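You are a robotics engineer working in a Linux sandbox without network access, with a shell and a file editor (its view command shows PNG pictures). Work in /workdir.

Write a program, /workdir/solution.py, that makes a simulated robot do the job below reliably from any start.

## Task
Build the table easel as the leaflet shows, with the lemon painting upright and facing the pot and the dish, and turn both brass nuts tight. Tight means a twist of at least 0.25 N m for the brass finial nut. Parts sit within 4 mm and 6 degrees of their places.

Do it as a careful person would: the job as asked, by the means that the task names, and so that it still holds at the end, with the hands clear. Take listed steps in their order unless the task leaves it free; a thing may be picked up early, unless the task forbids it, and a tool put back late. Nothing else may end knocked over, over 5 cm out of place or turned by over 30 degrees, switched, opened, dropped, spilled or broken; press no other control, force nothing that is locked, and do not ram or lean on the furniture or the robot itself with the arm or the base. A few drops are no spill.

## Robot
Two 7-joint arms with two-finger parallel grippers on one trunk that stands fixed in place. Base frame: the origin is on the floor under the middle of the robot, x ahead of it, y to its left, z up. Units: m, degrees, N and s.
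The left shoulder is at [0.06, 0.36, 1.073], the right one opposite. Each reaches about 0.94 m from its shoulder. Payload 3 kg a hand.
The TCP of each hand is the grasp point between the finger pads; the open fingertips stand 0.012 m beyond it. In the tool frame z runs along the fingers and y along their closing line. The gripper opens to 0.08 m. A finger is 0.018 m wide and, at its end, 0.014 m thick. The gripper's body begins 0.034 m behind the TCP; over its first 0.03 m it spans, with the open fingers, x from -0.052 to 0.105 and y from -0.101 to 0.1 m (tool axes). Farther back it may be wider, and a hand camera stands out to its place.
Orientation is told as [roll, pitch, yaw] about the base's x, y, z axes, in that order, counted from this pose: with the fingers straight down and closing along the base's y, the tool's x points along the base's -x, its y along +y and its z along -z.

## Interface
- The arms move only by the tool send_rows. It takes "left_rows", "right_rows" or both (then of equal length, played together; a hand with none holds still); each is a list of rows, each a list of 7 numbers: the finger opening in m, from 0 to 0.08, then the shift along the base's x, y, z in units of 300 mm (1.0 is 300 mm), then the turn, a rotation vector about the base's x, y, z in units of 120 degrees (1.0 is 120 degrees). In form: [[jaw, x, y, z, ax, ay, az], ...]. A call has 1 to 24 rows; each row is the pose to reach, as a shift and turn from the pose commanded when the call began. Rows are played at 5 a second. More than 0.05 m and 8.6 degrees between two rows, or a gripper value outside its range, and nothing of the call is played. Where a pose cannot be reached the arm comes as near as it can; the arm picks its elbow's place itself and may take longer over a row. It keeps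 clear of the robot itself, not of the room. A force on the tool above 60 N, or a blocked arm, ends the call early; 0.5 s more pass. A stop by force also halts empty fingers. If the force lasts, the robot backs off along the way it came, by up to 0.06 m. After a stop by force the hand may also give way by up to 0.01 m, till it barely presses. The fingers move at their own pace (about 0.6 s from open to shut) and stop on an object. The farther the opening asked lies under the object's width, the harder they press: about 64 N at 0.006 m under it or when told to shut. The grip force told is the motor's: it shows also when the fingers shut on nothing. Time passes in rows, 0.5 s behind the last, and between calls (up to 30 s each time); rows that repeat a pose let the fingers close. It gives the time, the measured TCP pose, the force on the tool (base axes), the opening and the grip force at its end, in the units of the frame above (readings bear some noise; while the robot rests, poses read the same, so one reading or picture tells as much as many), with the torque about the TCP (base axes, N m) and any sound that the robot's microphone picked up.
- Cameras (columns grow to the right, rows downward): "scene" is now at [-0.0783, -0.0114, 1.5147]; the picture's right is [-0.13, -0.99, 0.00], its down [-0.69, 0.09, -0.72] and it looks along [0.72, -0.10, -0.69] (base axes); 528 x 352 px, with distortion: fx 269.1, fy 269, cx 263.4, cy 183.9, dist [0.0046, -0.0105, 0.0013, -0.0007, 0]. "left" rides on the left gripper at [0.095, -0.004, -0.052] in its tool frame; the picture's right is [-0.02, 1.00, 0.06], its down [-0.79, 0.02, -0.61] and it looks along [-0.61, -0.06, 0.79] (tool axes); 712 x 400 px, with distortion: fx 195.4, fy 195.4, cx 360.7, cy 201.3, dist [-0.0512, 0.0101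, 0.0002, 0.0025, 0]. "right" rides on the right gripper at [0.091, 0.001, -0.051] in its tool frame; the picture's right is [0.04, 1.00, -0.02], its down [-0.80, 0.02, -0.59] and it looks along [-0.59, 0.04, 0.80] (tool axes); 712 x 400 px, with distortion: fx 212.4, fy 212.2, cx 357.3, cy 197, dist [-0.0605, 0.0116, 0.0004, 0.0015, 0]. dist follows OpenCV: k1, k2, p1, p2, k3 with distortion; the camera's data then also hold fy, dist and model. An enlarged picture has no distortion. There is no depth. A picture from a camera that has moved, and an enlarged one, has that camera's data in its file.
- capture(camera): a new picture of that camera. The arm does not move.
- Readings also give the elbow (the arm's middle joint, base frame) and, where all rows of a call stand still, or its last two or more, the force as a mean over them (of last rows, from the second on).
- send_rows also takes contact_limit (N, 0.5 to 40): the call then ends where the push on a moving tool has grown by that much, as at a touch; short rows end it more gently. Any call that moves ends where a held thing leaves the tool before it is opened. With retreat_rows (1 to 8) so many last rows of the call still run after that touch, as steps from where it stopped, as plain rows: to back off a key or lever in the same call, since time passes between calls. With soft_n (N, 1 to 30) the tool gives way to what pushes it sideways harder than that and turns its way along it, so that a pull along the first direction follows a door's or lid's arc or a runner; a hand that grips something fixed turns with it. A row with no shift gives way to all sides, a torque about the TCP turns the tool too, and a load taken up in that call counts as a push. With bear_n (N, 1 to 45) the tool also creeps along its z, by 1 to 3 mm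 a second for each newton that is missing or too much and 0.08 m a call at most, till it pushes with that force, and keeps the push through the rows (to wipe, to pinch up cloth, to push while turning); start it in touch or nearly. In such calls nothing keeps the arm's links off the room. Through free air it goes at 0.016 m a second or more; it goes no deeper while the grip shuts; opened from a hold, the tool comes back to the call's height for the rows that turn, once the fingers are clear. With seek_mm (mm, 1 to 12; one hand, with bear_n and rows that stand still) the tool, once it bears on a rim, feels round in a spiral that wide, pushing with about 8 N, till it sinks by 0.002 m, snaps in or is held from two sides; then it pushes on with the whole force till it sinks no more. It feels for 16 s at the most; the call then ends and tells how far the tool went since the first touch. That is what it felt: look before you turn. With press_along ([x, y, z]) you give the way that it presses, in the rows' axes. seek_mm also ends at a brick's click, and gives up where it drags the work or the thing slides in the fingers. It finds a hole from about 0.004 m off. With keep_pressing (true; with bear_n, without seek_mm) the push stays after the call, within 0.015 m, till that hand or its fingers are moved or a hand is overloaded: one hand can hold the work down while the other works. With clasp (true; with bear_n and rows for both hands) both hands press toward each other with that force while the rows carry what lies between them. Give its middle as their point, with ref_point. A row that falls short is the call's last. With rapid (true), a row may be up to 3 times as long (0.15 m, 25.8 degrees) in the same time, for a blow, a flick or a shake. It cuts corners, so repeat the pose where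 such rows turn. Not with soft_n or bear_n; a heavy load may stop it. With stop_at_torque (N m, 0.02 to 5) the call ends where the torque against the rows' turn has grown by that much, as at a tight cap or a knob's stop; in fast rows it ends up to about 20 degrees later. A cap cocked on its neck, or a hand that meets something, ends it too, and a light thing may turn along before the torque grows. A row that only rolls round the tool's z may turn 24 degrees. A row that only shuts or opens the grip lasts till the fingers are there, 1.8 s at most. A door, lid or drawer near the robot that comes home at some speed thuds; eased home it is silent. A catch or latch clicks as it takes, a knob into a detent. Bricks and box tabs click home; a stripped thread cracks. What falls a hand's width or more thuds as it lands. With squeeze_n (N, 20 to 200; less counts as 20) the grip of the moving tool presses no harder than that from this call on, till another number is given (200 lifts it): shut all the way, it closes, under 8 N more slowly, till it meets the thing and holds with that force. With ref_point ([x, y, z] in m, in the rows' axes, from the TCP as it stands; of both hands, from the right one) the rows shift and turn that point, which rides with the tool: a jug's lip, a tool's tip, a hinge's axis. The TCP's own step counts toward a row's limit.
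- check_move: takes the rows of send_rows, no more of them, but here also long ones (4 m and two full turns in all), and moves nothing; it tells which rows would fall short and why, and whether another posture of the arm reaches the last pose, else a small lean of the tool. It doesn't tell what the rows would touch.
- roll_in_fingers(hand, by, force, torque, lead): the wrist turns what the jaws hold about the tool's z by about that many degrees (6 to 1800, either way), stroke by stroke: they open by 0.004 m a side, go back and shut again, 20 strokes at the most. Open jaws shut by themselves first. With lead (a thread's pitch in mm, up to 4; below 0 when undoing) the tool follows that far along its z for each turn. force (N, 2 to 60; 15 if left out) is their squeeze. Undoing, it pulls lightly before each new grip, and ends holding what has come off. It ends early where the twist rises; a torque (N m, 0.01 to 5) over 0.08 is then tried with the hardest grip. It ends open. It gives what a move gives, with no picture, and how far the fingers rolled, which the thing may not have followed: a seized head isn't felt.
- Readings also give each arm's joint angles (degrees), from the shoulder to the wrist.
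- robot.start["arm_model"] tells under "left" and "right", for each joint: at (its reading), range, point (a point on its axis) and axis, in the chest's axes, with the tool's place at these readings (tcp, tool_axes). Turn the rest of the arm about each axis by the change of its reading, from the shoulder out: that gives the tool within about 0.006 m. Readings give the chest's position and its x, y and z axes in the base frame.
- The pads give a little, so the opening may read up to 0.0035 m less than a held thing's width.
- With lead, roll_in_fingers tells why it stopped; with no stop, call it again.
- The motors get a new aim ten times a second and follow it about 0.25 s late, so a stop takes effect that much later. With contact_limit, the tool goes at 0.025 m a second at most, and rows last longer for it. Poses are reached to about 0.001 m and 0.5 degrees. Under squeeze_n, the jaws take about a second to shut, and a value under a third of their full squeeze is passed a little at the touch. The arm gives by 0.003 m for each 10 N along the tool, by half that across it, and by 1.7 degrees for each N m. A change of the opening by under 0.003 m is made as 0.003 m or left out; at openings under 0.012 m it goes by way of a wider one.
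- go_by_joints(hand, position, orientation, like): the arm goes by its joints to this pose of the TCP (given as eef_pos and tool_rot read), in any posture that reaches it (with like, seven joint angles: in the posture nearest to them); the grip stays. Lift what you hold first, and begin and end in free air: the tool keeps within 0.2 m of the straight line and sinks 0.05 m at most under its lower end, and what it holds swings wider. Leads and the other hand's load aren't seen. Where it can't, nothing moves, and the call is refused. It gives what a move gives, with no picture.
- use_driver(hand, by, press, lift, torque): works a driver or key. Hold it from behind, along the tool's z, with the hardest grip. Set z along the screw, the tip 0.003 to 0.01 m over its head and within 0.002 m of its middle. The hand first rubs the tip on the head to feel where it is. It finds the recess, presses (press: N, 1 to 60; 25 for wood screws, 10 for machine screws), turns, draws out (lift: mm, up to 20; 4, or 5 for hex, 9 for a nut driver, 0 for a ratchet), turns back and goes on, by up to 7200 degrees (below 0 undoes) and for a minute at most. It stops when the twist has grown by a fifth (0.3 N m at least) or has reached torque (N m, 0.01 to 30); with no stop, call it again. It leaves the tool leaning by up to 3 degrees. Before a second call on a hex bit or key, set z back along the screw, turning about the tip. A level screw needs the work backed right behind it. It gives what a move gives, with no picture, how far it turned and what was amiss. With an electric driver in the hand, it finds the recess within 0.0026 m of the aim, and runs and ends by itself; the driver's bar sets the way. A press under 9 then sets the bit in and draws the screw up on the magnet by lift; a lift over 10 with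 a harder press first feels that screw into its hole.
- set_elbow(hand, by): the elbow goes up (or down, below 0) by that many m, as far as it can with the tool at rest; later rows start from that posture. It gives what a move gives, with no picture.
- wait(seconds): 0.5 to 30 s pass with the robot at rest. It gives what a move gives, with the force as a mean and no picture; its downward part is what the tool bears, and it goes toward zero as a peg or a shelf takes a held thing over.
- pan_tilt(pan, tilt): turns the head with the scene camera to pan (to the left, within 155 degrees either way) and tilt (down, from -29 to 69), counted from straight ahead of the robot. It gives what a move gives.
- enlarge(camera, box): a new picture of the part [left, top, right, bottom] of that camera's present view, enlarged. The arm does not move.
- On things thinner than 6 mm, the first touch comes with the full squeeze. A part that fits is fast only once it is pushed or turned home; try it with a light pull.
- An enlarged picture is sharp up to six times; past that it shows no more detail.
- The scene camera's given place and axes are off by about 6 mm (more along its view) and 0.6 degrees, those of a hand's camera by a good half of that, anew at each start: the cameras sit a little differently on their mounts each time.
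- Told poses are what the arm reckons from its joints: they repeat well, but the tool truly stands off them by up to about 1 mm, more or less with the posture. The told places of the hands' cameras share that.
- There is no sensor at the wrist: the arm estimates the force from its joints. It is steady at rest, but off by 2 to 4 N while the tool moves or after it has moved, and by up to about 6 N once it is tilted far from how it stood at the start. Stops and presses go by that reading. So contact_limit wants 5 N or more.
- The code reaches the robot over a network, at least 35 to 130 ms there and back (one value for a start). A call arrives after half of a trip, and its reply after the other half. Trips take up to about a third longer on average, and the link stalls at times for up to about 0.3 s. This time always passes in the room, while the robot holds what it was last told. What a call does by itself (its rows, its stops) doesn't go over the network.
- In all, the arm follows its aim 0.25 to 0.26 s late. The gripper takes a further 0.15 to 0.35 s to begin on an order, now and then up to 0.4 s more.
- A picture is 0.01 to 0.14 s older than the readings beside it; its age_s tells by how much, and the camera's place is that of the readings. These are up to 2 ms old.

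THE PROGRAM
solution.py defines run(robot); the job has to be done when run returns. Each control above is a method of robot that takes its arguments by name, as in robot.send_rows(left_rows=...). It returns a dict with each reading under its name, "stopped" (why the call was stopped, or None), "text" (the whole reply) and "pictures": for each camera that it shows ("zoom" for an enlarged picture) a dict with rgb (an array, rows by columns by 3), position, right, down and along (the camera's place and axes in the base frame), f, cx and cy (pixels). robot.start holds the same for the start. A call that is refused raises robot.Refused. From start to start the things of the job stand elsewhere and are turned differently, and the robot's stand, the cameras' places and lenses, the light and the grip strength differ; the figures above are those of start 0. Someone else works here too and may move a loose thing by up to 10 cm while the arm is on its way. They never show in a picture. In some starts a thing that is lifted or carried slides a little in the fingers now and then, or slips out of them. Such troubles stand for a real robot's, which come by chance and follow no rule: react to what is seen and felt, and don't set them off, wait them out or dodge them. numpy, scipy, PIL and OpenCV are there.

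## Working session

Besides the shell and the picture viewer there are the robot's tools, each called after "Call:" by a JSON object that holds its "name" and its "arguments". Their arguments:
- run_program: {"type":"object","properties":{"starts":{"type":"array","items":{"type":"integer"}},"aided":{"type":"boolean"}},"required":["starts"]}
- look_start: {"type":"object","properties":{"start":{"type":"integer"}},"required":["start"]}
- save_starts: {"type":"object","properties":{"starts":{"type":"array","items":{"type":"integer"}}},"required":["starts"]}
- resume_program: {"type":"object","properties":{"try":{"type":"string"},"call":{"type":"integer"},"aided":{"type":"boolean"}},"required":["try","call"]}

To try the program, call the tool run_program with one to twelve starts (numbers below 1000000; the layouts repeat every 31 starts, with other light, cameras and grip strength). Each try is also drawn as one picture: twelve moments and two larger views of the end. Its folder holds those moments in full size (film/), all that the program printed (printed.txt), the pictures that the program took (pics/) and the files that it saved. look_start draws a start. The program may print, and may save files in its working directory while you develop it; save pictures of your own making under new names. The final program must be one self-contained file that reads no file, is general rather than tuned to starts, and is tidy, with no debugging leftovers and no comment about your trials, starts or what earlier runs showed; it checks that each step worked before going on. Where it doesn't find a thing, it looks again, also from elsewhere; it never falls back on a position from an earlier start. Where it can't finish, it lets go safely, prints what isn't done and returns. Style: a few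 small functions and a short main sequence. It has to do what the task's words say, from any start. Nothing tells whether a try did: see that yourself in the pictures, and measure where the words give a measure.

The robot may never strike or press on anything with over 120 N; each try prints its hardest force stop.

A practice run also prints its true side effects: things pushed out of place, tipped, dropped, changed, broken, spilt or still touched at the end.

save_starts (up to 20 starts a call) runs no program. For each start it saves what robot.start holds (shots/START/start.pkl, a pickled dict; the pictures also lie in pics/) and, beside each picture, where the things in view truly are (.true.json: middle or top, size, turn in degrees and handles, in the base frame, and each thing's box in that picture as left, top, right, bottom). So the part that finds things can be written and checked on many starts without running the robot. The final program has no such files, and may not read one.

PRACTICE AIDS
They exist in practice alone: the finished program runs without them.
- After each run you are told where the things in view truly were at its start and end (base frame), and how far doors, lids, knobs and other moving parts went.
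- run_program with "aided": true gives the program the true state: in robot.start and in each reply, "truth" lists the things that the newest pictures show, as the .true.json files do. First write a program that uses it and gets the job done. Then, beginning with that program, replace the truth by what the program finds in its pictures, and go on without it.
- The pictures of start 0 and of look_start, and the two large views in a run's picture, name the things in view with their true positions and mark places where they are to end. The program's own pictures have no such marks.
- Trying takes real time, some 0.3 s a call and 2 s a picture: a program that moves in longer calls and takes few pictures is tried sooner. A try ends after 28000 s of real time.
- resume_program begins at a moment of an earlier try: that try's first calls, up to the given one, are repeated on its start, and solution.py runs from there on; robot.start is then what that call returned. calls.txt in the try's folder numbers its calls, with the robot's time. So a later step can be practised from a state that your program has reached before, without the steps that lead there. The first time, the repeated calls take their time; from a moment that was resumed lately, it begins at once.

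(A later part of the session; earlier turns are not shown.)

```bash
cd /workdir && cat src/a_geom.py src/b_shape.py src/c_parts.py src/d_fit.py
```

```text
"""Build the table easel of the leaflet with a two-armed robot.

Every part is found by fitting a model of its edges to the cameras' pictures, measured
again in the fingers just before it is set in, and looked at once more after it is let go.
Lengths are in m and angles in degrees; only the part models are drawn in mm.
"""
import itertools
from collections import namedtuple
from contextlib import suppress
from functools import cached_property, partial

import cv2
import numpy as np
from scipy.spatial.transform import Rotation

MM = 0.001
X, Y, Z = np.eye(3)


# ---------------------------------------------------------------- poses (4 x 4 matrices)

def unit(v):
    return v / np.maximum(np.linalg.norm(v, axis=-1, keepdims=True), 1e-12)


def wrap(angle):
    return (angle + 180) % 360 - 180


def shift(x=0.0, y=0.0, z=0.0):
    pose = np.eye(4)
    pose[:3, 3] = x, y, z
    return pose


def turn(vector):
    pose = np.eye(4)
    pose[:3, :3] = cv2.Rodrigues(np.radians(np.asarray(vector, float)))[0]
    return pose


def turn_of(pose):
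    return Rotation.from_matrix(pose[:3, :3]).as_rotvec(degrees=True)


def inv(pose):
    return np.linalg.inv(pose)


def at(pose, points=(0.0, 0.0, 0.0)):
    return np.asarray(points) @ pose[:3, :3].T + pose[:3, 3]


def yaw_of(pose):
    return np.degrees(np.arctan2(pose[1, 0], pose[0, 0]))


def tilt_of(pose):
    return np.degrees(np.arccos(np.clip(pose[2, 2], -1, 1)))


def upright_at(point, yaw):
    return shift(*point) @ turn(Z * yaw)


def moved(pose, step, pivot=None):
    """The pose shifted by step[:3] and turned by step[3:] about the pivot, in base axes."""
    pivot = at(pose) if pivot is None else pivot
    return shift(*(pivot + step[:3])) @ turn(step[3:]) @ shift(*-pivot) @ pose


def step_to(start, goal):
    return np.r_[at(goal) - at(start), turn_of(goal @ inv(start))]


def apart(a, b, mm, degrees):
    """How many times this distance or this angle two poses differ by."""
    step = step_to(a, b)
    return max(np.linalg.norm(step[:3]) / (mm * MM), np.linalg.norm(step[3:]) / degrees)


def between(start, goal, mm, degrees):
    """The straight way to the goal, in steps of at most this size."""
    count = int(apart(start, goal, mm, degrees)) + 1
    return [moved(start, step_to(start, goal) * (i + 1) / count) for i in range(count)]


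# ---------------------------------------------------------------- part models

def rect(width, depth, x=0.0, y=0.0):
    return np.array([[1, -1], [1, 1], [-1, 1], [-1, -1]]) * [width / 2, depth / 2] + [x, y]


def disc(diameter, x=0.0, y=0.0, sides=None):
    angle = np.linspace(0, 2 * np.pi, sides or (40 if diameter > 12 else 20), endpoint=False)
    return np.c_[np.cos(angle), np.sin(angle)] * diameter / 2 + [x, y]


class Shape:
    """Convex solids, and points on their edges with the normals of the faces that meet there."""
    ACROSS = {'z': np.array([X, Y, Z]), 'x': np.array([Y, Z, X]), 'y': np.array([Z, X, Y])}

    def __init__(self):
        self.edges = np.zeros((0, 14))
        self.solids = []
        self.corners = np.zeros((0, 3))

    @cached_property
    def middle(self):
        return (self.corners.min(0) + self.corners.max(0)) / 2

    @cached_property
    def radius(self):
        return np.linalg.norm(self.corners - self.middle, axis=1).max()

    @cached_property
    def wire(self):
        return np.vstack([self.corners, self.edges[::2, :3]])

    def edge(self, a, b, normal1, normal2, bevel=0.0, smooth=False):
        length = np.linalg.norm(b - a)
        count = 1 if length < 4.5 else int(np.clip(length / 2, 3, 40))
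        points = a + np.outer((np.arange(count) + 1) / (count + 1), b - a)
        rest = np.r_[unit(b - a), normal1, normal2, bevel, smooth]
        self.edges = np.vstack([self.edges, np.c_[points, np.tile(rest, (count, 1))]])

    def solid(self, outline, low, high, axis='z', bevel=0.0, rims=(True, True)):
        """Add a convex, anticlockwise outline drawn out along an axis."""
        frame = self.ACROSS[axis]
        foot, top = (np.c_[outline, np.full(len(outline), h)] @ frame for h in (low, high))
        sides = unit(np.cross(foot - np.roll(foot, 1, axis=0), frame[2]))
        normals, offsets = np.vstack([sides, -frame[2], frame[2]]), np.r_[(sides * foot).sum(1), -low, high]
        self.edges = self.edges[(self.edges[:, :3] @ normals.T - offsets).max(1) > 0.01]
        for i, side in enumerate(sides):
            self.edge(foot[i - 1], top[i - 1], sides[i - 1], side, bevel, len(outline) > 8)
            for wanted, ring, normal in zip(rims, (foot, top), (-frame[2], frame[2])):
                if wanted:
                    self.edge(ring[i - 1], ring[i], side, normal, bevel)
        self.solids.append((normals, offsets))
        self.corners = np.vstack([self.corners, foot, top])
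        return self

    def holes(self, outlines, level, axis='z', facing=1):
        """Add the mouths of holes in a face."""
        frame = self.ACROSS[axis]
        for outline in outlines:
            ring = np.c_[outline, np.full(len(outline), level)] @ frame
            for i in range(len(ring)):
                self.edge(ring[i - 1], ring[i], facing * frame[2], facing * frame[2])
        return self

    def known_by(self, *lines):
        """Keep only these lines, which show from above, as edges."""
        self.edges = self.edges[:0]
        for a, b in lines:
            self.edge(a, b, Z, Z)
        return self


SPAN = 75          # from the middle of the base to each upright
ROW = 25           # the uprights' row on the base
POST = 195         # an upright without its stud
PEG_LEVEL = 73     # the cross hole above an upright's foot
SLOT = 60.9        # the middle of a brace's slot on the base
WEB = 17           # the wood between the base's two recesses, as the fingers meet it
RECESS = {'pot': (-34, -59), 'dish': (30, -59)}
PAD_EDGES = np.array([[(-7, 48, 6.4), (0, 48, 6.4)], [(0, 48, 6.4), (7, 48, 6.4)], [(8.8, 40, 5.9), (8.8, 47, 5.9)],
                      [(-8.8, 49.4, 5), (-8.8, 49.4, -9)], [(-8.8, 54.3, 5), (-8.8, 54.3, -9)],
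                      [(-8.8, 40, -9.4), (-8.8, 49, -9.4)]])
BRACE_OUTLINE = np.array([[-27.5, 0], [27.5, 0], [27.5, 10], [-13.5, 40], [-27.5, 40]])


def pair(outline, spacing=SPAN):
    return [outline + [side * spacing, 0] for side in (-1, 1)]


def bar(length, width, height, holes):
    return Shape().solid(rect(length, width), 0, height).holes(holes, height)


SHAPES = {
    'base': Shape().solid(rect(210, 190), -26, 0).holes(
        pair(rect(16.6, 16.6, 0, ROW)) + pair(rect(12.6, 38.7, 0, SLOT))
        + [disc(43.2, *RECESS['pot']), disc(53.2, *RECESS['dish'])], 0),
    'upright': Shape().solid(rect(15.85, 15.85), 0, POST, bevel=0.8).solid(disc(6), POST, 217, rims=(False, False))
    .holes([disc(8.1, PEG_LEVEL)], 8, 'y').holes([disc(8.1, PEG_LEVEL)], -8, 'y', -1),
    'brace': Shape().solid(BRACE_OUTLINE, -6, 6, 'x', 0.8).solid(rect(12, 38), -10, 0, rims=(True, False)),
    'peg': Shape().solid(rect(19.6, 22, 0, -11), -4, 4, bevel=0.6).solid(disc(7.6), 0, 25.4, 'y', rims=(False, False))
    .solid(disc(5.4), 25.4, 26.5, 'y', rims=(False, True)),
    'ledge': bar(200, 44, 16, pair(rect(17.4, 17.4)) + [rect(125.3, 8.8)]),
    'clamp': bar(190, 30, 15, pair(rect(17.4, 17.4))),
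    'rail': bar(184, 24, 13, pair(disc(7.2))),
    'painting': bar(123, 8, 88, []),
    'nut': Shape().solid(disc(23.6), 0, 13).holes([disc(6.3)], 13),
    'pot': Shape().solid(disc(42), 0, 40).holes([disc(36)], 40),
    'dish': Shape().solid(disc(52), 0, 18).holes([disc(46)], 18),
    'rack': bar(100, 116, 30, []),
    'stand': bar(80, 50, 20, []),
    'leaflet': Shape().solid([[-15, 0], [190, 0], [140, 290]], -245, 245, 'x').known_by((-210 * X, 210 * X)),
    'table': Shape().solid(rect(650, 1200, 325, 600), -25, 0).solid(rect(800, 300, -390, 1115), 0, 1000)
    .known_by((0 * X, 400 * X), (0 * Y, 400 * Y)),
    'pads': Shape().known_by(*PAD_EDGES, *PAD_EDGES * [1, -1, 1]),
    'finger': Shape().solid(rect(18, 14.5, 0, 7.25), -7, 12)
    .solid([[9, -34], [26, -34], [26, -18], [14.5, 0], [3, -7]], -9, 9, 'x'),
    'gripper': Shape().solid([[-34, -21], [-34, 21], [-90, 33], [-157, 33], [-157, -33], [-90, -33]], -105, 105, 'y')
    .solid(rect(35, 34, -37.5), -81, -43).solid([[-46, 98], [-68, 113], [-85, 88], [-61, 73]], -22, 22, 'y')
    .solid([[-68, 83], [-80, 88], [-106, 30], [-94, 26]], -12, 12, 'y').solid(disc(106, sides=8), -262, -108),
    'forearm': Shape().solid(disc(106, sides=8), -60, 130, 'y').solid([[-58, 0], [130, 0], [90, 300], [-58, 300]], -52, 52, 'x'),
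}
ROUND, SQUARE = range(0, 360, 30), range(0, 360, 90)
# The turns that leave a thing as it was.
ALIKE = {**dict.fromkeys(SHAPES, (0,)), **dict.fromkeys(('nut', 'pot', 'dish'), ROUND),
         **dict.fromkeys(('upright', 'ledge', 'clamp', 'rail', 'rack', 'stand'), (0, 180))}


# ---------------------------------------------------------------- fitting models to pictures

VIEW_SPREAD = np.repeat([0.4 * MM, 0.06], 3)
SCALE_SPREAD = 0.04


class Body:
    """A part: its model, the size of a model's mm, its pose on what carries it, and how far it may be off."""

    def __init__(self, kind, pose, scale):
        self.kind, self.shape, self.scale = kind, SHAPES[kind], scale
        self.carrier, self.offset = None, pose
        self.pivot, self.spread = pose[:3, 3], np.zeros((6, 6))

    @property
    def pose(self):
        return self.carrier.pose @ self.offset if self.carrier else self.offset

    @pose.setter
    def pose(self, pose):
        self.offset = inv(self.carrier.pose) @ pose if self.carrier else pose

    def ride_on(self, carrier):
        self.carrier, self.pose = carrier, self.pose

    def doubt(self, mm, degrees, pivot=None, axes=None):
        """Set the spread of the pose, along and about the axes (the part's own, if none are given)."""
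        axes = (self.pose if axes is None else axes)[:3, :3]
        self.pivot = at(self.pose) if pivot is None else pivot
        self.spread = np.zeros((6, 6))
        self.spread[:3, :3] = axes * np.asarray(mm) * MM
        self.spread[3:, 3:] = axes * np.asarray(degrees)
        return self

    def frame(self, x=0.0, y=0.0, z=0.0):
        """The pose of a point of the model."""
        return self.pose @ shift(x * self.scale, y * self.scale, z * self.scale)

    def point(self, x=0.0, y=0.0, z=0.0):
        return at(self.pose, np.array([x, y, z]) * self.scale)

    def local(self, points):
        return (points - self.pose[:3, 3]) @ self.pose[:3, :3] / self.scale

    def corners(self):
        return at(self.pose, self.shape.corners * self.scale)

    def copy(self, pose=None):
        return Body(self.kind, self.pose if pose is None else pose, self.scale)

    def middle(self):
        return self.point(*self.shape.middle)

    def clearance(self, other):
        """About how far the other body's edges keep outside this one."""
        relative = inv(self.pose) @ other.pose
        points = at(relative, other.shape.wire * other.scale).T / self.scale
        return self.scale * min((normals @ points - offsets[:, None]).max(0).min()
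                                for normals, offsets in self.shape.solids)

    def nears(self, other, gap):
        distance = np.linalg.norm(self.middle() - other.middle())
        return (distance < self.shape.radius * self.scale + other.shape.radius * other.scale + gap
                and (other.clearance(self) < gap or self.clearance(other) < gap))

    def hides(self, eye, points, margin):
        """Which points lie behind this body, grown by the margin (mm)."""
        start = self.local(eye)
        rays = self.local(points) - start
        hidden = np.zeros(len(points), bool)
        for normals, offsets in self.shape.solids:
            rate = normals @ rays.T + 1e-9
            reach = (offsets + margin - normals @ start)[:, None] / rate
            enter = np.where(rate < 0, reach, 0).max(0)
            leave = np.where(rate >= 0, reach, 1).min(0)
            hidden |= enter < np.minimum(leave, 1)
        return hidden

    def outline(self, view, others=()):
        """The edges of this body, and of all that rides on it."""
        group = [self, *(other for other in others if other.carrier is self)]
        return tuple(map(np.concatenate, zip(*(body.edges_in(view, others) for body in group))))

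    def edges_in(self, view, others):
        """The edge points that a view shows: place, pixel, pixel normal and pixels moved per m."""
        points, tangent, normal1, normal2, bevel, smooth = np.split(self.shape.edges, [3, 6, 9, 12, 13], 1)
        sight = unit(self.local(view.eye) - points)
        facing = np.c_[(sight * normal1).sum(1), (sight * normal2).sum(1)]
        rim = (facing.max(1) > 0) & (facing.min(1) <= 0)
        seen = np.where(smooth[:, 0] > 0, rim, rim | (facing.min(1) > 0.12))
        both = normal1 + normal2
        out = unit(np.cross(tangent, sight))
        out = np.where(rim[:, None], out * np.sign((out * both).sum(1, keepdims=True)), unit(both))
        points = points + bevel * (out - both / (1 + (normal1 * normal2).sum(1, keepdims=True)))
        points, tangent = at(self.pose, points[seen] * self.scale), tangent[seen] @ self.pose[:3, :3].T
        keep = view.shows(points) & ~self.hides(view.eye, points, -0.6)
        for other in (*others, *view.blinds):
            if other is not self and keep.any():
                keep[keep] = ~other.hides(view.eye, points[keep], 0.4)
        _, spaced = np.unique(view.project(points[keep]) // 4 @ [1, 1000], return_index=True)
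        points, tangent = points[keep][spaced], tangent[keep][spaced]
        pixels = view.project(points)
        rates = np.stack([view.project(points + axis * 1e-5) - pixels for axis in (X, Y, Z)], 2) * 1e5
        normals = unit(np.einsum('nij,nj->ni', rates, tangent))[:, ::-1] * [1, -1]
        return points, pixels, normals, np.einsum('ni,nij->nj', normals, rates)


def clear(bodies, obstacles, gap):
    return not any(body.nears(other, gap) for body in bodies for other in obstacles)


class View:
    """An undistorted picture, with the camera's pose and the arms that stand in it."""

    def __init__(self, picture, camera, blinds=()):
        self.camera, self.blinds = camera, blinds
        self.rgb = cv2.GaussianBlur(np.asarray(picture['rgb'], np.float32), (0, 0), 0.7)
        self.focal, self.centre = picture['f'], np.array([picture['cx'], picture['cy']])
        self.size = np.array(self.rgb.shape[1::-1])
        self.told = shift(*picture['position'])
        self.told[:3, :3] = np.c_[picture['right'], picture['down'], picture['along']]
        self.pose = self.told @ camera.mount

    @property
    def eye(self):
        return self.pose[:3, 3]

    def error(self):
        return step_to(np.eye(4), inv(self.told @ self.camera.mount) @ self.pose)

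    def project(self, points):
        local = (points - self.eye) @ self.pose[:3, :3]
        return local[..., :2] / np.maximum(local[..., 2:], 1e-3) * self.focal + self.centre

    def shows(self, points, border=3):
        pixels = self.project(points)
        return ((pixels > border) & (pixels < self.size - 1 - border)).all(-1)

    def on_level(self, pixels, height):
        """Where the rays through the pixels meet a level plane."""
        flat = (np.asarray(pixels) - self.centre) / self.focal
        rays = flat @ self.pose[:3, :2].T + self.pose[:3, 2]
        return self.eye + rays * (height - self.eye[2]) / np.minimum(rays[..., 2:], -1e-3)

    def colours(self, pixels, image=None):
        return cv2.remap(self.rgb if image is None else image, pixels.astype(np.float32), None,
                         cv2.INTER_LINEAR, borderMode=cv2.BORDER_REPLICATE)

    def contrast(self, pixels, normals, radius):
        """The strength (0 to 1) of edges at each pixel's distance along the normals."""
        line = pixels[:, None] + normals[:, None] * np.arange(-radius - 1, radius + 2)[:, None]
        tangents = (normals[:, ::-1] * [1, -1])[:, None]
        strip = np.array([self.colours(line + tangents * k) for k in (-2, -1, 0, 1, 2)])
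        gain = 0.5 / np.sqrt(cv2.blur(strip[2], (21, 1), borderType=cv2.BORDER_REPLICATE)[:, 1:-1] + 10)
        changes = gain * np.array([(strip[:, :, 2:] - strip[:, :, :-2]).mean(0), (strip[3:] - strip[:2]).sum(0)[:, 1:-1] / 3])
        across, along = np.linalg.norm(changes - 0.5 * changes.mean(3, keepdims=True), axis=3)
        return across / (across + 0.35) * np.clip(1 - 4 * (along / (across + 0.05)) ** 2, 0, 1)


def motion_rates(points, rates, pivot):
    """Pixels moved per m of shift and per degree of turn about the pivot."""
    return np.c_[rates, np.radians(np.cross(points - pivot, rates))]


def search(body, views, others=(), leeway=1):
    """Move the body to where, within its doubt, its outline lies on the strongest edges."""
    tables, spread = [], body.spread * leeway
    for view in views:
        points, pixels, normals, rates = body.outline(view, others)
        if len(points):
            rates = motion_rates(points, rates, body.pivot) @ spread
            radius = int(np.clip(3 * np.linalg.norm(rates, axis=1).max(), 6, 120))
            tables.append((rates, view.contrast(pixels, normals, radius) ** 2, radius))
    if not tables:
        return
    stacked = np.vstack([rates for rates, _, _ in tables])
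    _, gains, directions = np.linalg.svd(np.vstack([stacked / np.sqrt(len(stacked)), np.eye(6)]), False)
    random = np.random.default_rng(0)
    steps = np.vstack([np.zeros(6), random.normal(size=(1500, 6))])
    for blur in np.geomspace(max(gains[0] / 5, 1.5), 1, 6):
        scores = -0.002 * (steps ** 2).sum(1)
        for rates, table, radius in tables:
            table = cv2.GaussianBlur(cv2.dilate(table, np.ones((1, int(blur) | 1))), (0, 1), blur * 0.7)
            index = np.clip(np.rint(steps @ rates.T).astype(int) + radius, 0, 2 * radius)
            scores += table[np.arange(len(table)), index].sum(1) / len(stacked)
        best = steps[np.argsort(-scores)[:30]]
        jitter = random.normal(size=(600, 6)) * np.minimum(0.6 * blur / gains, 0.5) @ directions
        steps = np.vstack([best, np.repeat(best, 20, axis=0) + jitter])
    body.pose = moved(body.pose, spread @ best[0], body.pivot)


def match(body, view, others, radius):
    """For each point of the outline: how many pixels off the nearest clear edge lies, and its strength."""
    points, pixels, normals, rates = body.outline(view, others)
    if not len(points):
        return points, rates, np.zeros(0), np.zeros(0)
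    table = view.contrast(pixels, normals, radius + 1)
    before, here, after = table[:, :-2], table[:, 1:-1], table[:, 2:]
    offsets = np.arange(-radius, radius + 1)
    peaks = here * (here >= before) * (here > after)
    best = np.arange(len(points)), (peaks * np.exp(-(offsets / radius) ** 2)).argmax(1)
    fraction = (after - before)[best] / np.maximum(2 * (2 * here - before - after)[best], 1e-6)
    return points, rates, offsets[best[1]] + np.clip(fraction, -0.5, 0.5), peaks[best]


def agreement(body, views, others=()):
    """The share of the body's outline that lies on edges in the pictures."""
    found = [match(body, view, others, 3) for view in views]
    hits = np.concatenate([(np.abs(offset) < 1.6) * np.clip(strength * 5 - 0.6, 0, 1)
                           for _, _, offset, strength in found])
    return hits.sum() / max(len(hits), 20)


def refine(bodies, views, others=(), calibrate=False, radii=(6, 4, 3, 3, 2)):
    """Least squares on the bodies' poses and the views' small errors; to calibrate, on mounts and scale too."""
    cameras = list(dict.fromkeys(view.camera for view in views)) if calibrate else []
    blocks = {key: slice(6 * i, 6 * i + 6) for i, key in enumerate([*bodies, *views, *cameras])}
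    total = np.zeros(6 * len(blocks) + 1)
    for view in views:
        total[blocks[view]] = view.error() / VIEW_SPREAD
    for radius in radii:
        normal, right = np.eye(len(total)), -total
        for body, view in itertools.product(bodies, views):
            points, rates, offset, strength = match(body, view, {*bodies, *others}, radius)
            rows = np.zeros((len(points), len(total)))
            rows[:, blocks[body]] = motion_rates(points, rates, body.pivot) @ body.spread
            own = -motion_rates(points, rates, view.eye) @ np.kron(np.eye(2), view.pose[:3, :3])
            rows[:, blocks[view]] = own * VIEW_SPREAD
            if calibrate:
                rows[:, blocks[view.camera]] = own @ view.camera.spread
                rows[:, -1] = ((points - at(body.pose)) * rates).sum(1) * SCALE_SPREAD
            weight = strength ** 2 / (1 + (offset / (0.3 * radius)) ** 2) ** 2
            normal, right = normal + rows.T * weight @ rows, right + rows.T @ (weight * offset)
        step = np.linalg.solve(normal, right)
        total = total + step
        for body in bodies:
            body.pose = moved(body.pose, body.spread @ step[blocks[body]], body.pivot)
            body.scale *= 1 + step[-1] * SCALE_SPREAD
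        for view in views:
            change = view.camera.spread @ step[blocks[view.camera]] if calibrate else 0
            view.pose = view.pose @ moved(np.eye(4), step[blocks[view]] * VIEW_SPREAD + change)
        for camera in cameras:
            camera.mount = camera.mount @ moved(np.eye(4), camera.spread @ step[blocks[camera]])


def register(view, body):
    """Correct the pose of a view by how far off, within its doubt, a body of known pose seems in it."""
    known = body.pose
    search(body, [view])
    refine([body], [view])
    view.pose, body.pose = known @ inv(body.pose) @ view.pose, known
```

```bash
cd /workdir && cat src/e_find.py src/f_hand.py src/g_plan.py
```

```text
# ---------------------------------------------------------------- finding parts

CELL = 2 * MM
SEEN = 0.5        # the share of a part's outline that has to show where the part is said to be
SURE = 0.7        # the share that ends a search
GLIMPSED = 0.3    # from close by, where faint edges are blurred: the share that has to show
CRISP = 0.78      # and the share that ends a search


def edge_maps(views, grid, height):
    """How clearly the views agree on an edge in each cell of a level plane, for 12 directions."""
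    points = np.dstack([grid, np.full(grid.shape[:2], height)]).astype(np.float32)
    total, count = 0, 1
    for view in views:
        flat = np.sqrt(view.colours(view.project(points)) + 10)
        flat -= 0.5 * flat.mean(2, keepdims=True)
        doubled = ((cv2.Sobel(flat, -1, 1, 0) - 1j * cv2.Sobel(flat, -1, 0, 1)) ** 2).sum(2)
        seen = view.shows(points, 5)
        total, count = total + seen * doubled / (np.abs(doubled) + 4), count + seen
    return [(total / count * np.exp(-2j * np.radians(15 * k))).real.clip(0).astype(np.float32) for k in range(12)]


def candidates(body, views, area, count, slack=1):
    """Copies of the body in the likeliest poses that it takes by sliding and turning within the area."""
    points, tangent, normal1, normal2, _, smooth = np.split(body.shape.edges, [3, 6, 9, 12, 13], 1)
    sharp = (smooth[:, 0] == 0) | (normal1 @ body.pose[2, :3] * (normal2 @ body.pose[2, :3]) <= 0)
    points, tangent = at(body.pose, points * body.scale), tangent @ body.pose[:3, :3].T
    chosen = np.random.default_rng(0).permutation(np.flatnonzero(sharp & (np.abs(tangent[:, 2]) < 0.05)))[:90]
    heights = points[chosen, 2].round(3)
    directions = np.degrees(np.arctan2(tangent[chosen, 1], tangent[chosen, 0]))
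    arms = points[chosen] - body.point()
    reach = int(np.linalg.norm(arms[:, :2], axis=1).max() / CELL) + 1
    rows, columns = (np.ptp(area, axis=0) / CELL).astype(int)
    grid = area.min(0) + (np.moveaxis(np.indices((rows + 2 * reach, columns + 2 * reach)), 0, 2) - reach) * CELL
    maps = {height: [cv2.GaussianBlur(m, (0, 0), 0.6 * slack) for m in edge_maps(views, grid, height)]
            for height in set(heights)}
    found, period = [], 360 // len(ALIKE[body.kind]) if tilt_of(body.pose) < 10 else 360
    for first in range(0, period, 90):
        best, best_yaw = np.zeros((2, rows, columns), np.float32)
        for yaw in np.arange(first, min(first + 90, period), min(15, np.degrees((1 + slack) / reach))):
            cells = np.rint(at(turn(Z * yaw), arms)[:, :2] / CELL).astype(int) + reach
            score = sum(maps[height][round((direction + yaw) / 15) % 12][i:i + rows, j:j + columns]
                        for height, direction, (i, j) in zip(heights, directions, cells))
            best_yaw[score > best], best = yaw, np.maximum(best, score)
        peaks = np.argwhere((best == cv2.dilate(best, np.ones((7, 7)))) & (best > 0))
        found += [(-best[i, j], *grid[i + reach, j + reach] - body.point()[:2], best_yaw[i, j]) for i, j in peaks]
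    return [body.copy(moved(body.pose, np.array([x, y, 0, 0, 0, yaw]))) for _, x, y, yaw in sorted(found)[:count]]


def standing(body, mm, degrees=3):
    """Doubt the pose of a thing that stands on something level; an upright may lean a little."""
    lean = 0.5 * (body.kind == 'upright')
    return body.doubt(np.multiply(mm, [1, 1, 0.3]), [lean, lean, degrees], axes=np.eye(4))


def best_of(guesses, views, others, mm=1.5, degrees=3):
    """The guess that agrees best with the pictures once it is fitted to them, and how well it does."""
    for guess in guesses:
        search(standing(guess, mm, degrees), views, others)
    return max([(None, 0), *((guess, agreement(guess, views, others)) for guess in guesses)], key=lambda x: x[1])


def face_colours(body, side, xs, zs, views, others):
    """The colours on a grid of the body's front (side -1) or back (1), in each view that shows that face."""
    points = at(body.pose, [np.array([x, side * body.shape.corners[:, 1].max(), z]) * body.scale for x in xs for z in zs])
    return [view.colours(view.project(points[None]))[0] for view in views
            if side * unit(view.eye - points[0]) @ body.pose[:3, 1] > 0.25 and view.shows(points).all()
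            and not any(other.hides(view.eye, points, 0).any() for other in (*others, *view.blinds))]


def orient_upright(upright, views, others):
    """Turn an upright's model so that its cross hole lies where the pictures show a break in the grain."""
    def roughness(angle):
        turned, levels = upright.copy(upright.pose @ turn(Z * angle)), PEG_LEVEL + np.arange(-8, 9)
        lines = [np.log(colours.sum(1) + 30) for side in (-1, 1) for colours in face_colours(turned, side, [0], levels, views, others)]
        return np.mean([abs(line[4:] - line[:-4]).max() for line in lines] or [0.12])

    upright.pose = upright.pose @ turn(Z * max((0, 90), key=roughness))


def orient_painting(painting, views, others):
    """Turn the painting's model so that its front is the face with the lemons, not the plain one."""
    votes = sum(side if np.log((colours[:, 2] + 10) / (colours[:, 0] + 10)).std() > 0.22 else -side for side in (-1, 1)
                for colours in face_colours(painting, side, range(-48, 49, 3), range(26, 80, 3), views, others))
    painting.pose = painting.pose @ turn(Z * (180 if votes > 0 else 0))


# ---------------------------------------------------------------- the robot

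DOWN = np.diag([-1.0, 1.0, -1.0, 1.0])
UPPER_ARM, FOREARM = 0.3266, 0.3928
STRETCH = 0.706    # from the shoulder to the wrist, at most
TWIST = 158        # of the last joint, either way from the middle of its range
OVERBEND = 13      # of the wrist, past straight
FLANGE = 0.207     # from the TCP back to the wrist's height
TIP = 0.012        # of the fingers, beyond the TCP
EMPTY = 0.002      # the opening of fingers that hold nothing, at most
ARM_GAP = 0.025    # kept between the two arms


class Trouble(Exception):
    """A step did not work."""


def tool_pose(point, heading=0.0, lean=(0.0, 0.0, 0.0)):
    """Fingers down and turned to the heading, then leant by a level rotation vector."""
    return shift(*point) @ turn(lean) @ turn(Z * heading) @ DOWN


class Camera:
    """A camera on the head or on a hand, and how it truly sits on its mount."""

    def __init__(self, robot, name, carrier=lambda: np.eye(4)):
        self.robot, self.name, self.carrier, self.mount = robot, name, carrier, np.eye(4)
        self.spread = np.diag(np.repeat([4 * MM, 0.5], 3))
        self.lens = robot.capture(camera=name)['pictures'][name]
        self.offset = inv(carrier()) @ View(self.lens, self).told

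    def zoom(self, points, margin, blinds):
        """An enlarged picture round these points."""
        local = at(inv(self.carrier() @ self.offset @ self.mount), np.atleast_2d(points))
        depth = np.maximum(local[:, 2:], 0.03)
        flat = np.clip(np.vstack([(local[:, :2] + sign * margin) / depth for sign in (-1, 1)]), -1.6, 1.6)
        square = (flat ** 2).sum(1, keepdims=True)
        k1, k2 = self.lens['dist'][:2]
        pixels = flat * (1 + k1 * square + k2 * square ** 2) * self.lens['f'] + [self.lens['cx'], self.lens['cy']]
        size = np.array(self.lens['rgb'].shape[1::-1]) - 1
        low, high = np.clip(pixels.min(0), 0, size), np.clip(pixels.max(0), 0, size)
        half = size / 2 * np.clip(((high - low) / size).max(), 1 / 6, 1)
        middle = np.clip((low + high) / 2, half, size - half)
        reply = self.robot.enlarge(camera=self.name, box=np.r_[middle - half, middle + half].tolist())
        return View(reply['pictures']['zoom'], self, blinds)


class Hand:
    """One arm with its gripper and camera, and the part that it holds."""

    def __init__(self, robot, name):
        self.robot, self.name = robot, name
        self.side = 1 if name == 'left' else -1
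        self.shoulder = np.array([0.06, 0.36 * self.side, 1.073])
        self.home = tool_pose([0.54, 0.33 * self.side, 1.18])
        self.retreat = tool_pose([0.42, 0.36 * self.side - 0.03, 1.26])
        self.jaw, self.part, self.span, self.other = 0.08, None, 0, None
        self.shunned = []
        self.note(robot.start)
        self.camera = Camera(robot, name, lambda: self.pose)

    @property
    def grip(self):
        return inv(self.part.offset)

    @cached_property
    def at_home(self):
        return self.bodies(self.home, 0.08)

    def seat_camera(self):
        """Learn how the camera sits from where it sees the open pads; that leaves only a turn about them in doubt."""
        pads, camera = Body('pads', self.pose @ DOWN, MM), self.camera
        view = camera.zoom([pads.point(0, y) for y in (-50, 50)], 0.025, ())
        for mm in (3, 5, 1):
            register(view, pads.doubt(mm, 0.1))
        if agreement(pads, [view]) > SURE:
            camera.mount = inv(view.told) @ view.pose
            camera.spread = np.diag(np.repeat([0.1 * MM, 0.5], 3))
            camera.spread[:3, 3:] = np.radians(0.5) * np.cross(np.eye(3), at(inv(view.pose), pads.point()))

    def wrist(self, poses):
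        """For poses of the tool: the wrist's place, and the last joint's turn from the middle of its range."""
        across, along = poses[..., :3, 0], poses[..., :3, 2]
        flange = poses[..., :3, 3] - FLANGE * along
        back = unit(np.cross(np.cross(along, self.shoulder - 0.25 * Z - flange), along))
        twist = np.degrees(np.arctan2((np.cross(across, back) * along).sum(-1), (across * back).sum(-1)))
        return flange + 0.088 * back, wrap(self.side * twist + 45)

    def elbow(self, wrist):
        reach = wrist - self.shoulder
        length = np.linalg.norm(reach, axis=-1, keepdims=True)
        along = (UPPER_ARM ** 2 - FOREARM ** 2 + length ** 2) / (2 * length)
        rise = np.sqrt(np.maximum(UPPER_ARM ** 2 - along ** 2, 0))
        return self.shoulder + along * unit(reach) + rise * unit(Z - unit(reach) * unit(reach)[..., 2:])

    def strain(self, poses):
        """How awkward poses are for the arm; infinite where it can't reach them or its elbow nears the wall."""
        wrist, twist = self.wrist(poses)
        elbow = self.elbow(wrist)
        to_flange = unit(poses[..., :3, 3] - FLANGE * poses[..., :3, 2] - wrist)
        bend = np.degrees(np.arcsin((unit(wrist - elbow) * to_flange).sum(-1).clip(-1, 1)))
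        spare = np.min([(STRETCH - np.linalg.norm(wrist - self.shoulder, axis=-1)) / 0.04,
                        (TWIST - abs(twist)) / 40, (bend + OVERBEND) / 25], axis=0)
        lean = np.degrees(np.arccos(np.clip(-poses[..., 2, 2], -1, 1)))
        tucked_in = elbow[..., 1] + 0.0008 * lean < 0.368 + 0.25 * np.maximum(elbow[..., 0] - 0.12, 0)
        crossing = np.maximum(-self.side * wrist[..., 1] - 0.03, 0)
        strain = (lean / 30) ** 2 + 2 * (1 - spare).clip(0) ** 2 + abs(twist - 30) / 400 + (crossing / 0.1) ** 2
        strain += sum(3 * np.exp(-((poses - pose) ** 2 * [3, 3, 3, 80]).sum((-1, -2))) for pose in self.shunned)
        return np.where((spare > 0) & (lean < 67) & tucked_in, strain, np.inf)

    def bodies(self, pose=None, width=None):
        """Fingers, gripper and forearm, as they stand or as they would."""
        pose, width = self.pose if pose is None else pose, self.width if width is None else width
        wrist, _ = self.wrist(pose)
        along = unit(self.elbow(wrist) - wrist)
        inward = self.side * unit(np.cross(wrist - at(pose), pose[:3, 2]))
        forearm = shift(*wrist)
        forearm[:3, 0] = unit(np.cross(inward, along))
        forearm[:3, 1:3] = np.c_[np.cross(along, forearm[:3, 0]), along]
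        fingers = [Body('finger', pose @ turn(Z * angle) @ shift(0, width / 2), MM) for angle in (0, 180)]
        return [*fingers, Body('gripper', pose, MM), Body('forearm', forearm, MM)]

    def trouble(self, pose, why):
        """The trouble that the hand has had with a pose; later plans keep away from that pose if they can."""
        self.shunned.append(pose)
        return Trouble(f'{self.name} hand: {why}')

    def note(self, reply, aim=None):
        """Take in a reply; tell what kept the arm from its aim, if anything did."""
        position, (roll, pitch, yaw), self.joints, self.width, self.force, self.torque = (
            reply[f'{self.name}_{key}'] for key in ('eef_pos', 'tool_rot', 'joint angles', 'width', 'ft_force', 'torque'))
        self.pose = shift(*position) @ turn(Z * yaw) @ turn(Y * pitch) @ turn(X * roll) @ DOWN
        aim = self.pose if aim is None else aim
        short = 'as far as the arm can' in reply.get('text', '') and apart(self.pose, aim, 3, 2) > 1
        amiss = reply.get('stopped') or ('out of reach' if short else None)
        self.aim = self.pose if amiss else aim
        if self.part and self.width < max(self.span - 5 * MM, EMPTY):
            self.span = self.width
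            raise Trouble(f'the {self.part.kind} slipped in the fingers')
        return amiss

    def play(self, poses, **options):
        for first in range(0, len(poses), 24):
            batch = poses[first:first + 24]
            rows = [[self.jaw, *step_to(self.aim, pose) / np.repeat([0.3, 120], 3)] for pose in batch]
            reply = self.robot.send_rows(**{self.name + '_rows': np.array(rows).tolist()}, **options)
            amiss = self.note(reply, None if 'bear_n' in options else batch[-1])
            if amiss:
                return amiss
        return None

    def follow(self, poses, **options):
        amiss = self.play(poses, **options)
        if amiss:
            raise self.trouble(poses[-1], amiss)

    def swing(self, pose):
        """Go a short way by the joints, into the posture with the elbow up and the arm not wound."""
        wrist, twist = self.wrist(pose)
        x, y, _ = wrist - self.shoulder
        like = np.array(self.joints, float)
        like[::2] = -self.side * np.degrees(np.arctan2(y, x)), 0, 0, twist - 45
        angles = Rotation.from_matrix((pose @ DOWN)[:3, :3]).as_euler('xyz', degrees=True)
        try:
            amiss = self.note(self.robot.go_by_joints(
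                hand=self.name, position=at(pose).tolist(), orientation=angles.tolist(), like=like.tolist()), pose)
        except self.robot.Refused:
            amiss = self.play(between(self.aim, pose, 30, 6))
        if amiss:
            raise self.trouble(pose, amiss)

    def move(self, goal, mm=15, **options):
        self.follow(between(self.aim, goal, mm, 6), **options)

    def feel(self, goal, newtons=7):
        """Go gently toward the pose; tell if something was touched. A light touch counts when it is felt twice."""
        for _ in range(4 if newtons < 15 else 1):
            before = self.pose
            if not self.play(between(self.aim, goal, 2, 2), contact_limit=newtons):
                return False
            if apart(before, self.pose, 2, 5) < 1:
                break
        return True

    def rest(self):
        """Stand still for a moment; tell the torque on the tool."""
        self.play([self.aim])
        return self.torque

    def ease_up(self):
        """Stop pressing down."""
        for _ in range(5):
            if self.force[2] > 7:
                self.play([shift(0, 0, 0.45 * MM * self.force[2]) @ self.aim] * 3)
                self.aim = self.pose

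    def open(self, jaw):
        if self.part:
            self.part.ride_on(None)
        self.jaw, self.part = float(np.clip(jaw, 0, 0.08)), None
        self.play([self.aim] * 3)

    def shut_on(self, part, width):
        self.open(0)
        if not max(width - 4 * MM, EMPTY) < self.width < width + 2 * MM:
            raise self.trouble(self.pose, f'the fingers missed the {part.kind}')
        self.part, self.span = part, self.width
        part.ride_on(self)
# ---------------------------------------------------------------- planning

BAR_GRIPS = (0, 180), [(x, 0, z) for x in (0, 15, -15, 30, -30, 45, -45) for z in (14.3, 17.3)]
# For each kind: the tool's headings on it and the places of the TCP, best first.
GRIPS = {
    'base': ((90, 270), [(-4.5, -59, 9)]),
    'upright': (SQUARE, [(0, 0, 186), (0, 0, 165), (9, 0, 180), (-9, 0, 180), (0, 9, 180), (0, -9, 180)]),
    'brace': (SQUARE, [(0, 13, 17.3), (0, 8, 18), (0, 18, 17), (0, 6, 24), (0, -12, 33), (0, 0, 14), (11, 0, 11), (-11, 0, 11)]),
    'peg': (SQUARE, [(0, y, z) for y in (-15, 2) for z in (10, 11.8, 12.4, 13)]),
    'ledge': BAR_GRIPS, 'clamp': BAR_GRIPS, 'rail': BAR_GRIPS,
    'painting': ((0, 180), [(x, 0, 85) for x in (0, 15, -15)]),
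    'nut': (ROUND, [(0, 0, 14.3), (0, 0, 17.3), (6, 0, 17)]),
    'pot': (ROUND, [(0, 0, 34)]),
    'dish': (ROUND, [(0, 0, 20), (0, 0, 23)]),
}
BACK = shift(0, 0, -0.045)    # where the hand pauses before and after a grip, in its own frame
LIFT = shift(0, 0, 0.04)
UNWEIGHT = shift(0, 0, 0.0035)
HAIR = 0.6 * MM
Hold = namedtuple('Hold', 'cost hand grip pose')


def grips_of(part, suits=lambda grip: True):
    """Poses of the tool in the part's frame, and how little each is liked."""
    headings, places = GRIPS[part.kind]
    options = [(shift(*np.multiply(place, part.scale)) @ turn(Z * heading) @ turn(Y * lean) @ DOWN, 0.1 * rank)
               for rank, place in enumerate(places) for heading in headings for lean in range(-65, 66, 5)]
    options = [(grip, dislike) for grip, dislike in options
               if suits(grip) and abs(at(inv(grip), part.shape.middle * part.scale)[1]) < 5 * MM
               and not Body('gripper', part.pose @ grip, MM).nears(part, HAIR)]
    return tuple(map(np.array, zip(*options)))


def width_of(part, grip):
    return (WEB if part.kind == 'base' else np.ptp(part.shape.corners @ grip[:3, 1])) * part.scale


class Site:
    """The poses that a part may have at one place, its way out of there, and what stands around."""

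    def __init__(self, pose, obstacles, turns=(0,), way=LIFT):
        self.poses = np.array([pose @ turn(Z * angle) for angle in turns])
        self.obstacles = sorted(obstacles, key=lambda body: np.linalg.norm(body.middle() - at(pose)))
        self.way, self.known = way, {}

    def allows(self, hand, tool, width, room):
        key = hand, round(width, 3), room, (tool.round(4) + 0).tobytes()
            poses = np.array([tool, tool @ BACK, self.way @ tool])
            self.known[key] = np.isfinite(hand.strain(poses)).all() and all(
                clear(arm[:2], self.obstacles, HAIR) and clear(arm[2:], self.obstacles, room + HAIR)
                and clear(arm, hand.other.at_home, ARM_GAP + 2 * room)
                for arm in (hand.bodies(pose, width + 2 * room) for pose in poses))


def best_hold(hands, part, grips, first, second):
    """The easiest hand and grip that suit both sites, with the part's pose at the second; or None."""
    grips, dislike = grips
    costs = np.array([[dislike + tight + hand.strain(first.poses[0] @ grips) + hand.strain(second.poses[:, None] @ grips)
                       for hand in hands] for tight in (0, 1.5)])
    order = np.argsort(costs, axis=None)[:np.isfinite(costs).sum()]
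    for tight, index, variant, number in zip(*np.unravel_index(order, costs.shape)):
        hand, grip, pose = hands[index], grips[number], second.poses[variant]
        sizes = width_of(part, grip), 2 * MM if tight else 6 * MM
        if first.allows(hand, first.poses[0] @ grip, *sizes) and second.allows(hand, pose @ grip, *sizes):
            return Hold(costs[tight, index, variant, number], hand, grip, pose)
    return None


def coordinates(hand, pose):
    """Place, heading and lean of the tool, with the heading counted the way that the wrist can turn."""
    lean = unit(np.cross(Z, -pose[:3, 2])) * tilt_of(pose @ DOWN)
    outward = at(pose) - hand.shoulder
    middle = np.degrees(np.arctan2(outward[1], outward[0])) - 45 * hand.side
    return np.r_[at(pose), middle + wrap(yaw_of(turn(-lean) @ pose @ DOWN) - middle), lean]


def stretch(start, end, mm):
    """Poses of the tool that lead from one set of coordinates to another."""
    change = end - start
    count = np.ceil(max(np.linalg.norm(change[:3]) / (mm * MM), (abs(change[3]) + np.linalg.norm(change[4:])) / 8))
    return [tool_pose(stop[:3], stop[3], stop[4:]) for stop in np.linspace(start, end, int(count) + 1)[1:]]


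def route(hand, goal, obstacles):
    """Legs that take the hand and its load up, in, across, out and down to the goal, clear of everything; or None."""
    def loaded(pose):
        load = [hand.part.copy(pose @ inv(hand.grip))] if hand.part else []
        return hand.bodies(pose, max(hand.width, hand.jaw)) + load

    def free(poses, gap):
        return all(clear(bodies, obstacles, gap) and clear(bodies, other_arm, gap + ARM_GAP) for bodies in map(loaded, poses))

    ends, other_arm = np.array([coordinates(hand, hand.aim), coordinates(hand, goal)]), hand.other.bodies()
    shapes = itertools.product(np.arange(0, 0.5, 0.04), (0, 0.1, 0.3, 0.6), (0.08, 0, 0.4), (0, 1))
    for rise, pull, plumb, inmost in sorted(shapes, key=np.array([3, 1, 0, 2]).dot):
        vias, overs = ends.copy(), ends.copy()
        vias[:, :2] += pull * (([0.36, 0] if inmost else [0.56, 0.28 * hand.side]) - ends[:, :2])
        vias[:, 2] = np.maximum(ends[:, 2], ends[:, 2].min() + rise)
        vias[:, 4:] *= 1 - pull
        overs[:, 2] = np.minimum(ends[:, 2] + plumb, vias[:, 2])
        stops = [ends[0], overs[0], *vias, overs[1], ends[1]]
        up, inward, across, outward, down = map(stretch, stops, stops[1:], (25, 30, 40, 30, 25))
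        if (np.isfinite(hand.strain(np.array([*across, *outward, *down, goal]))).all()
                and free([tool_pose(vias[0, :3], vias[0, 3], vias[0, 4:]), *across], 0.018)
                and free(inward + outward, 0.005) and free(up + down, 0)):
            return up, inward, across, outward, [*down, goal]
    return None
```

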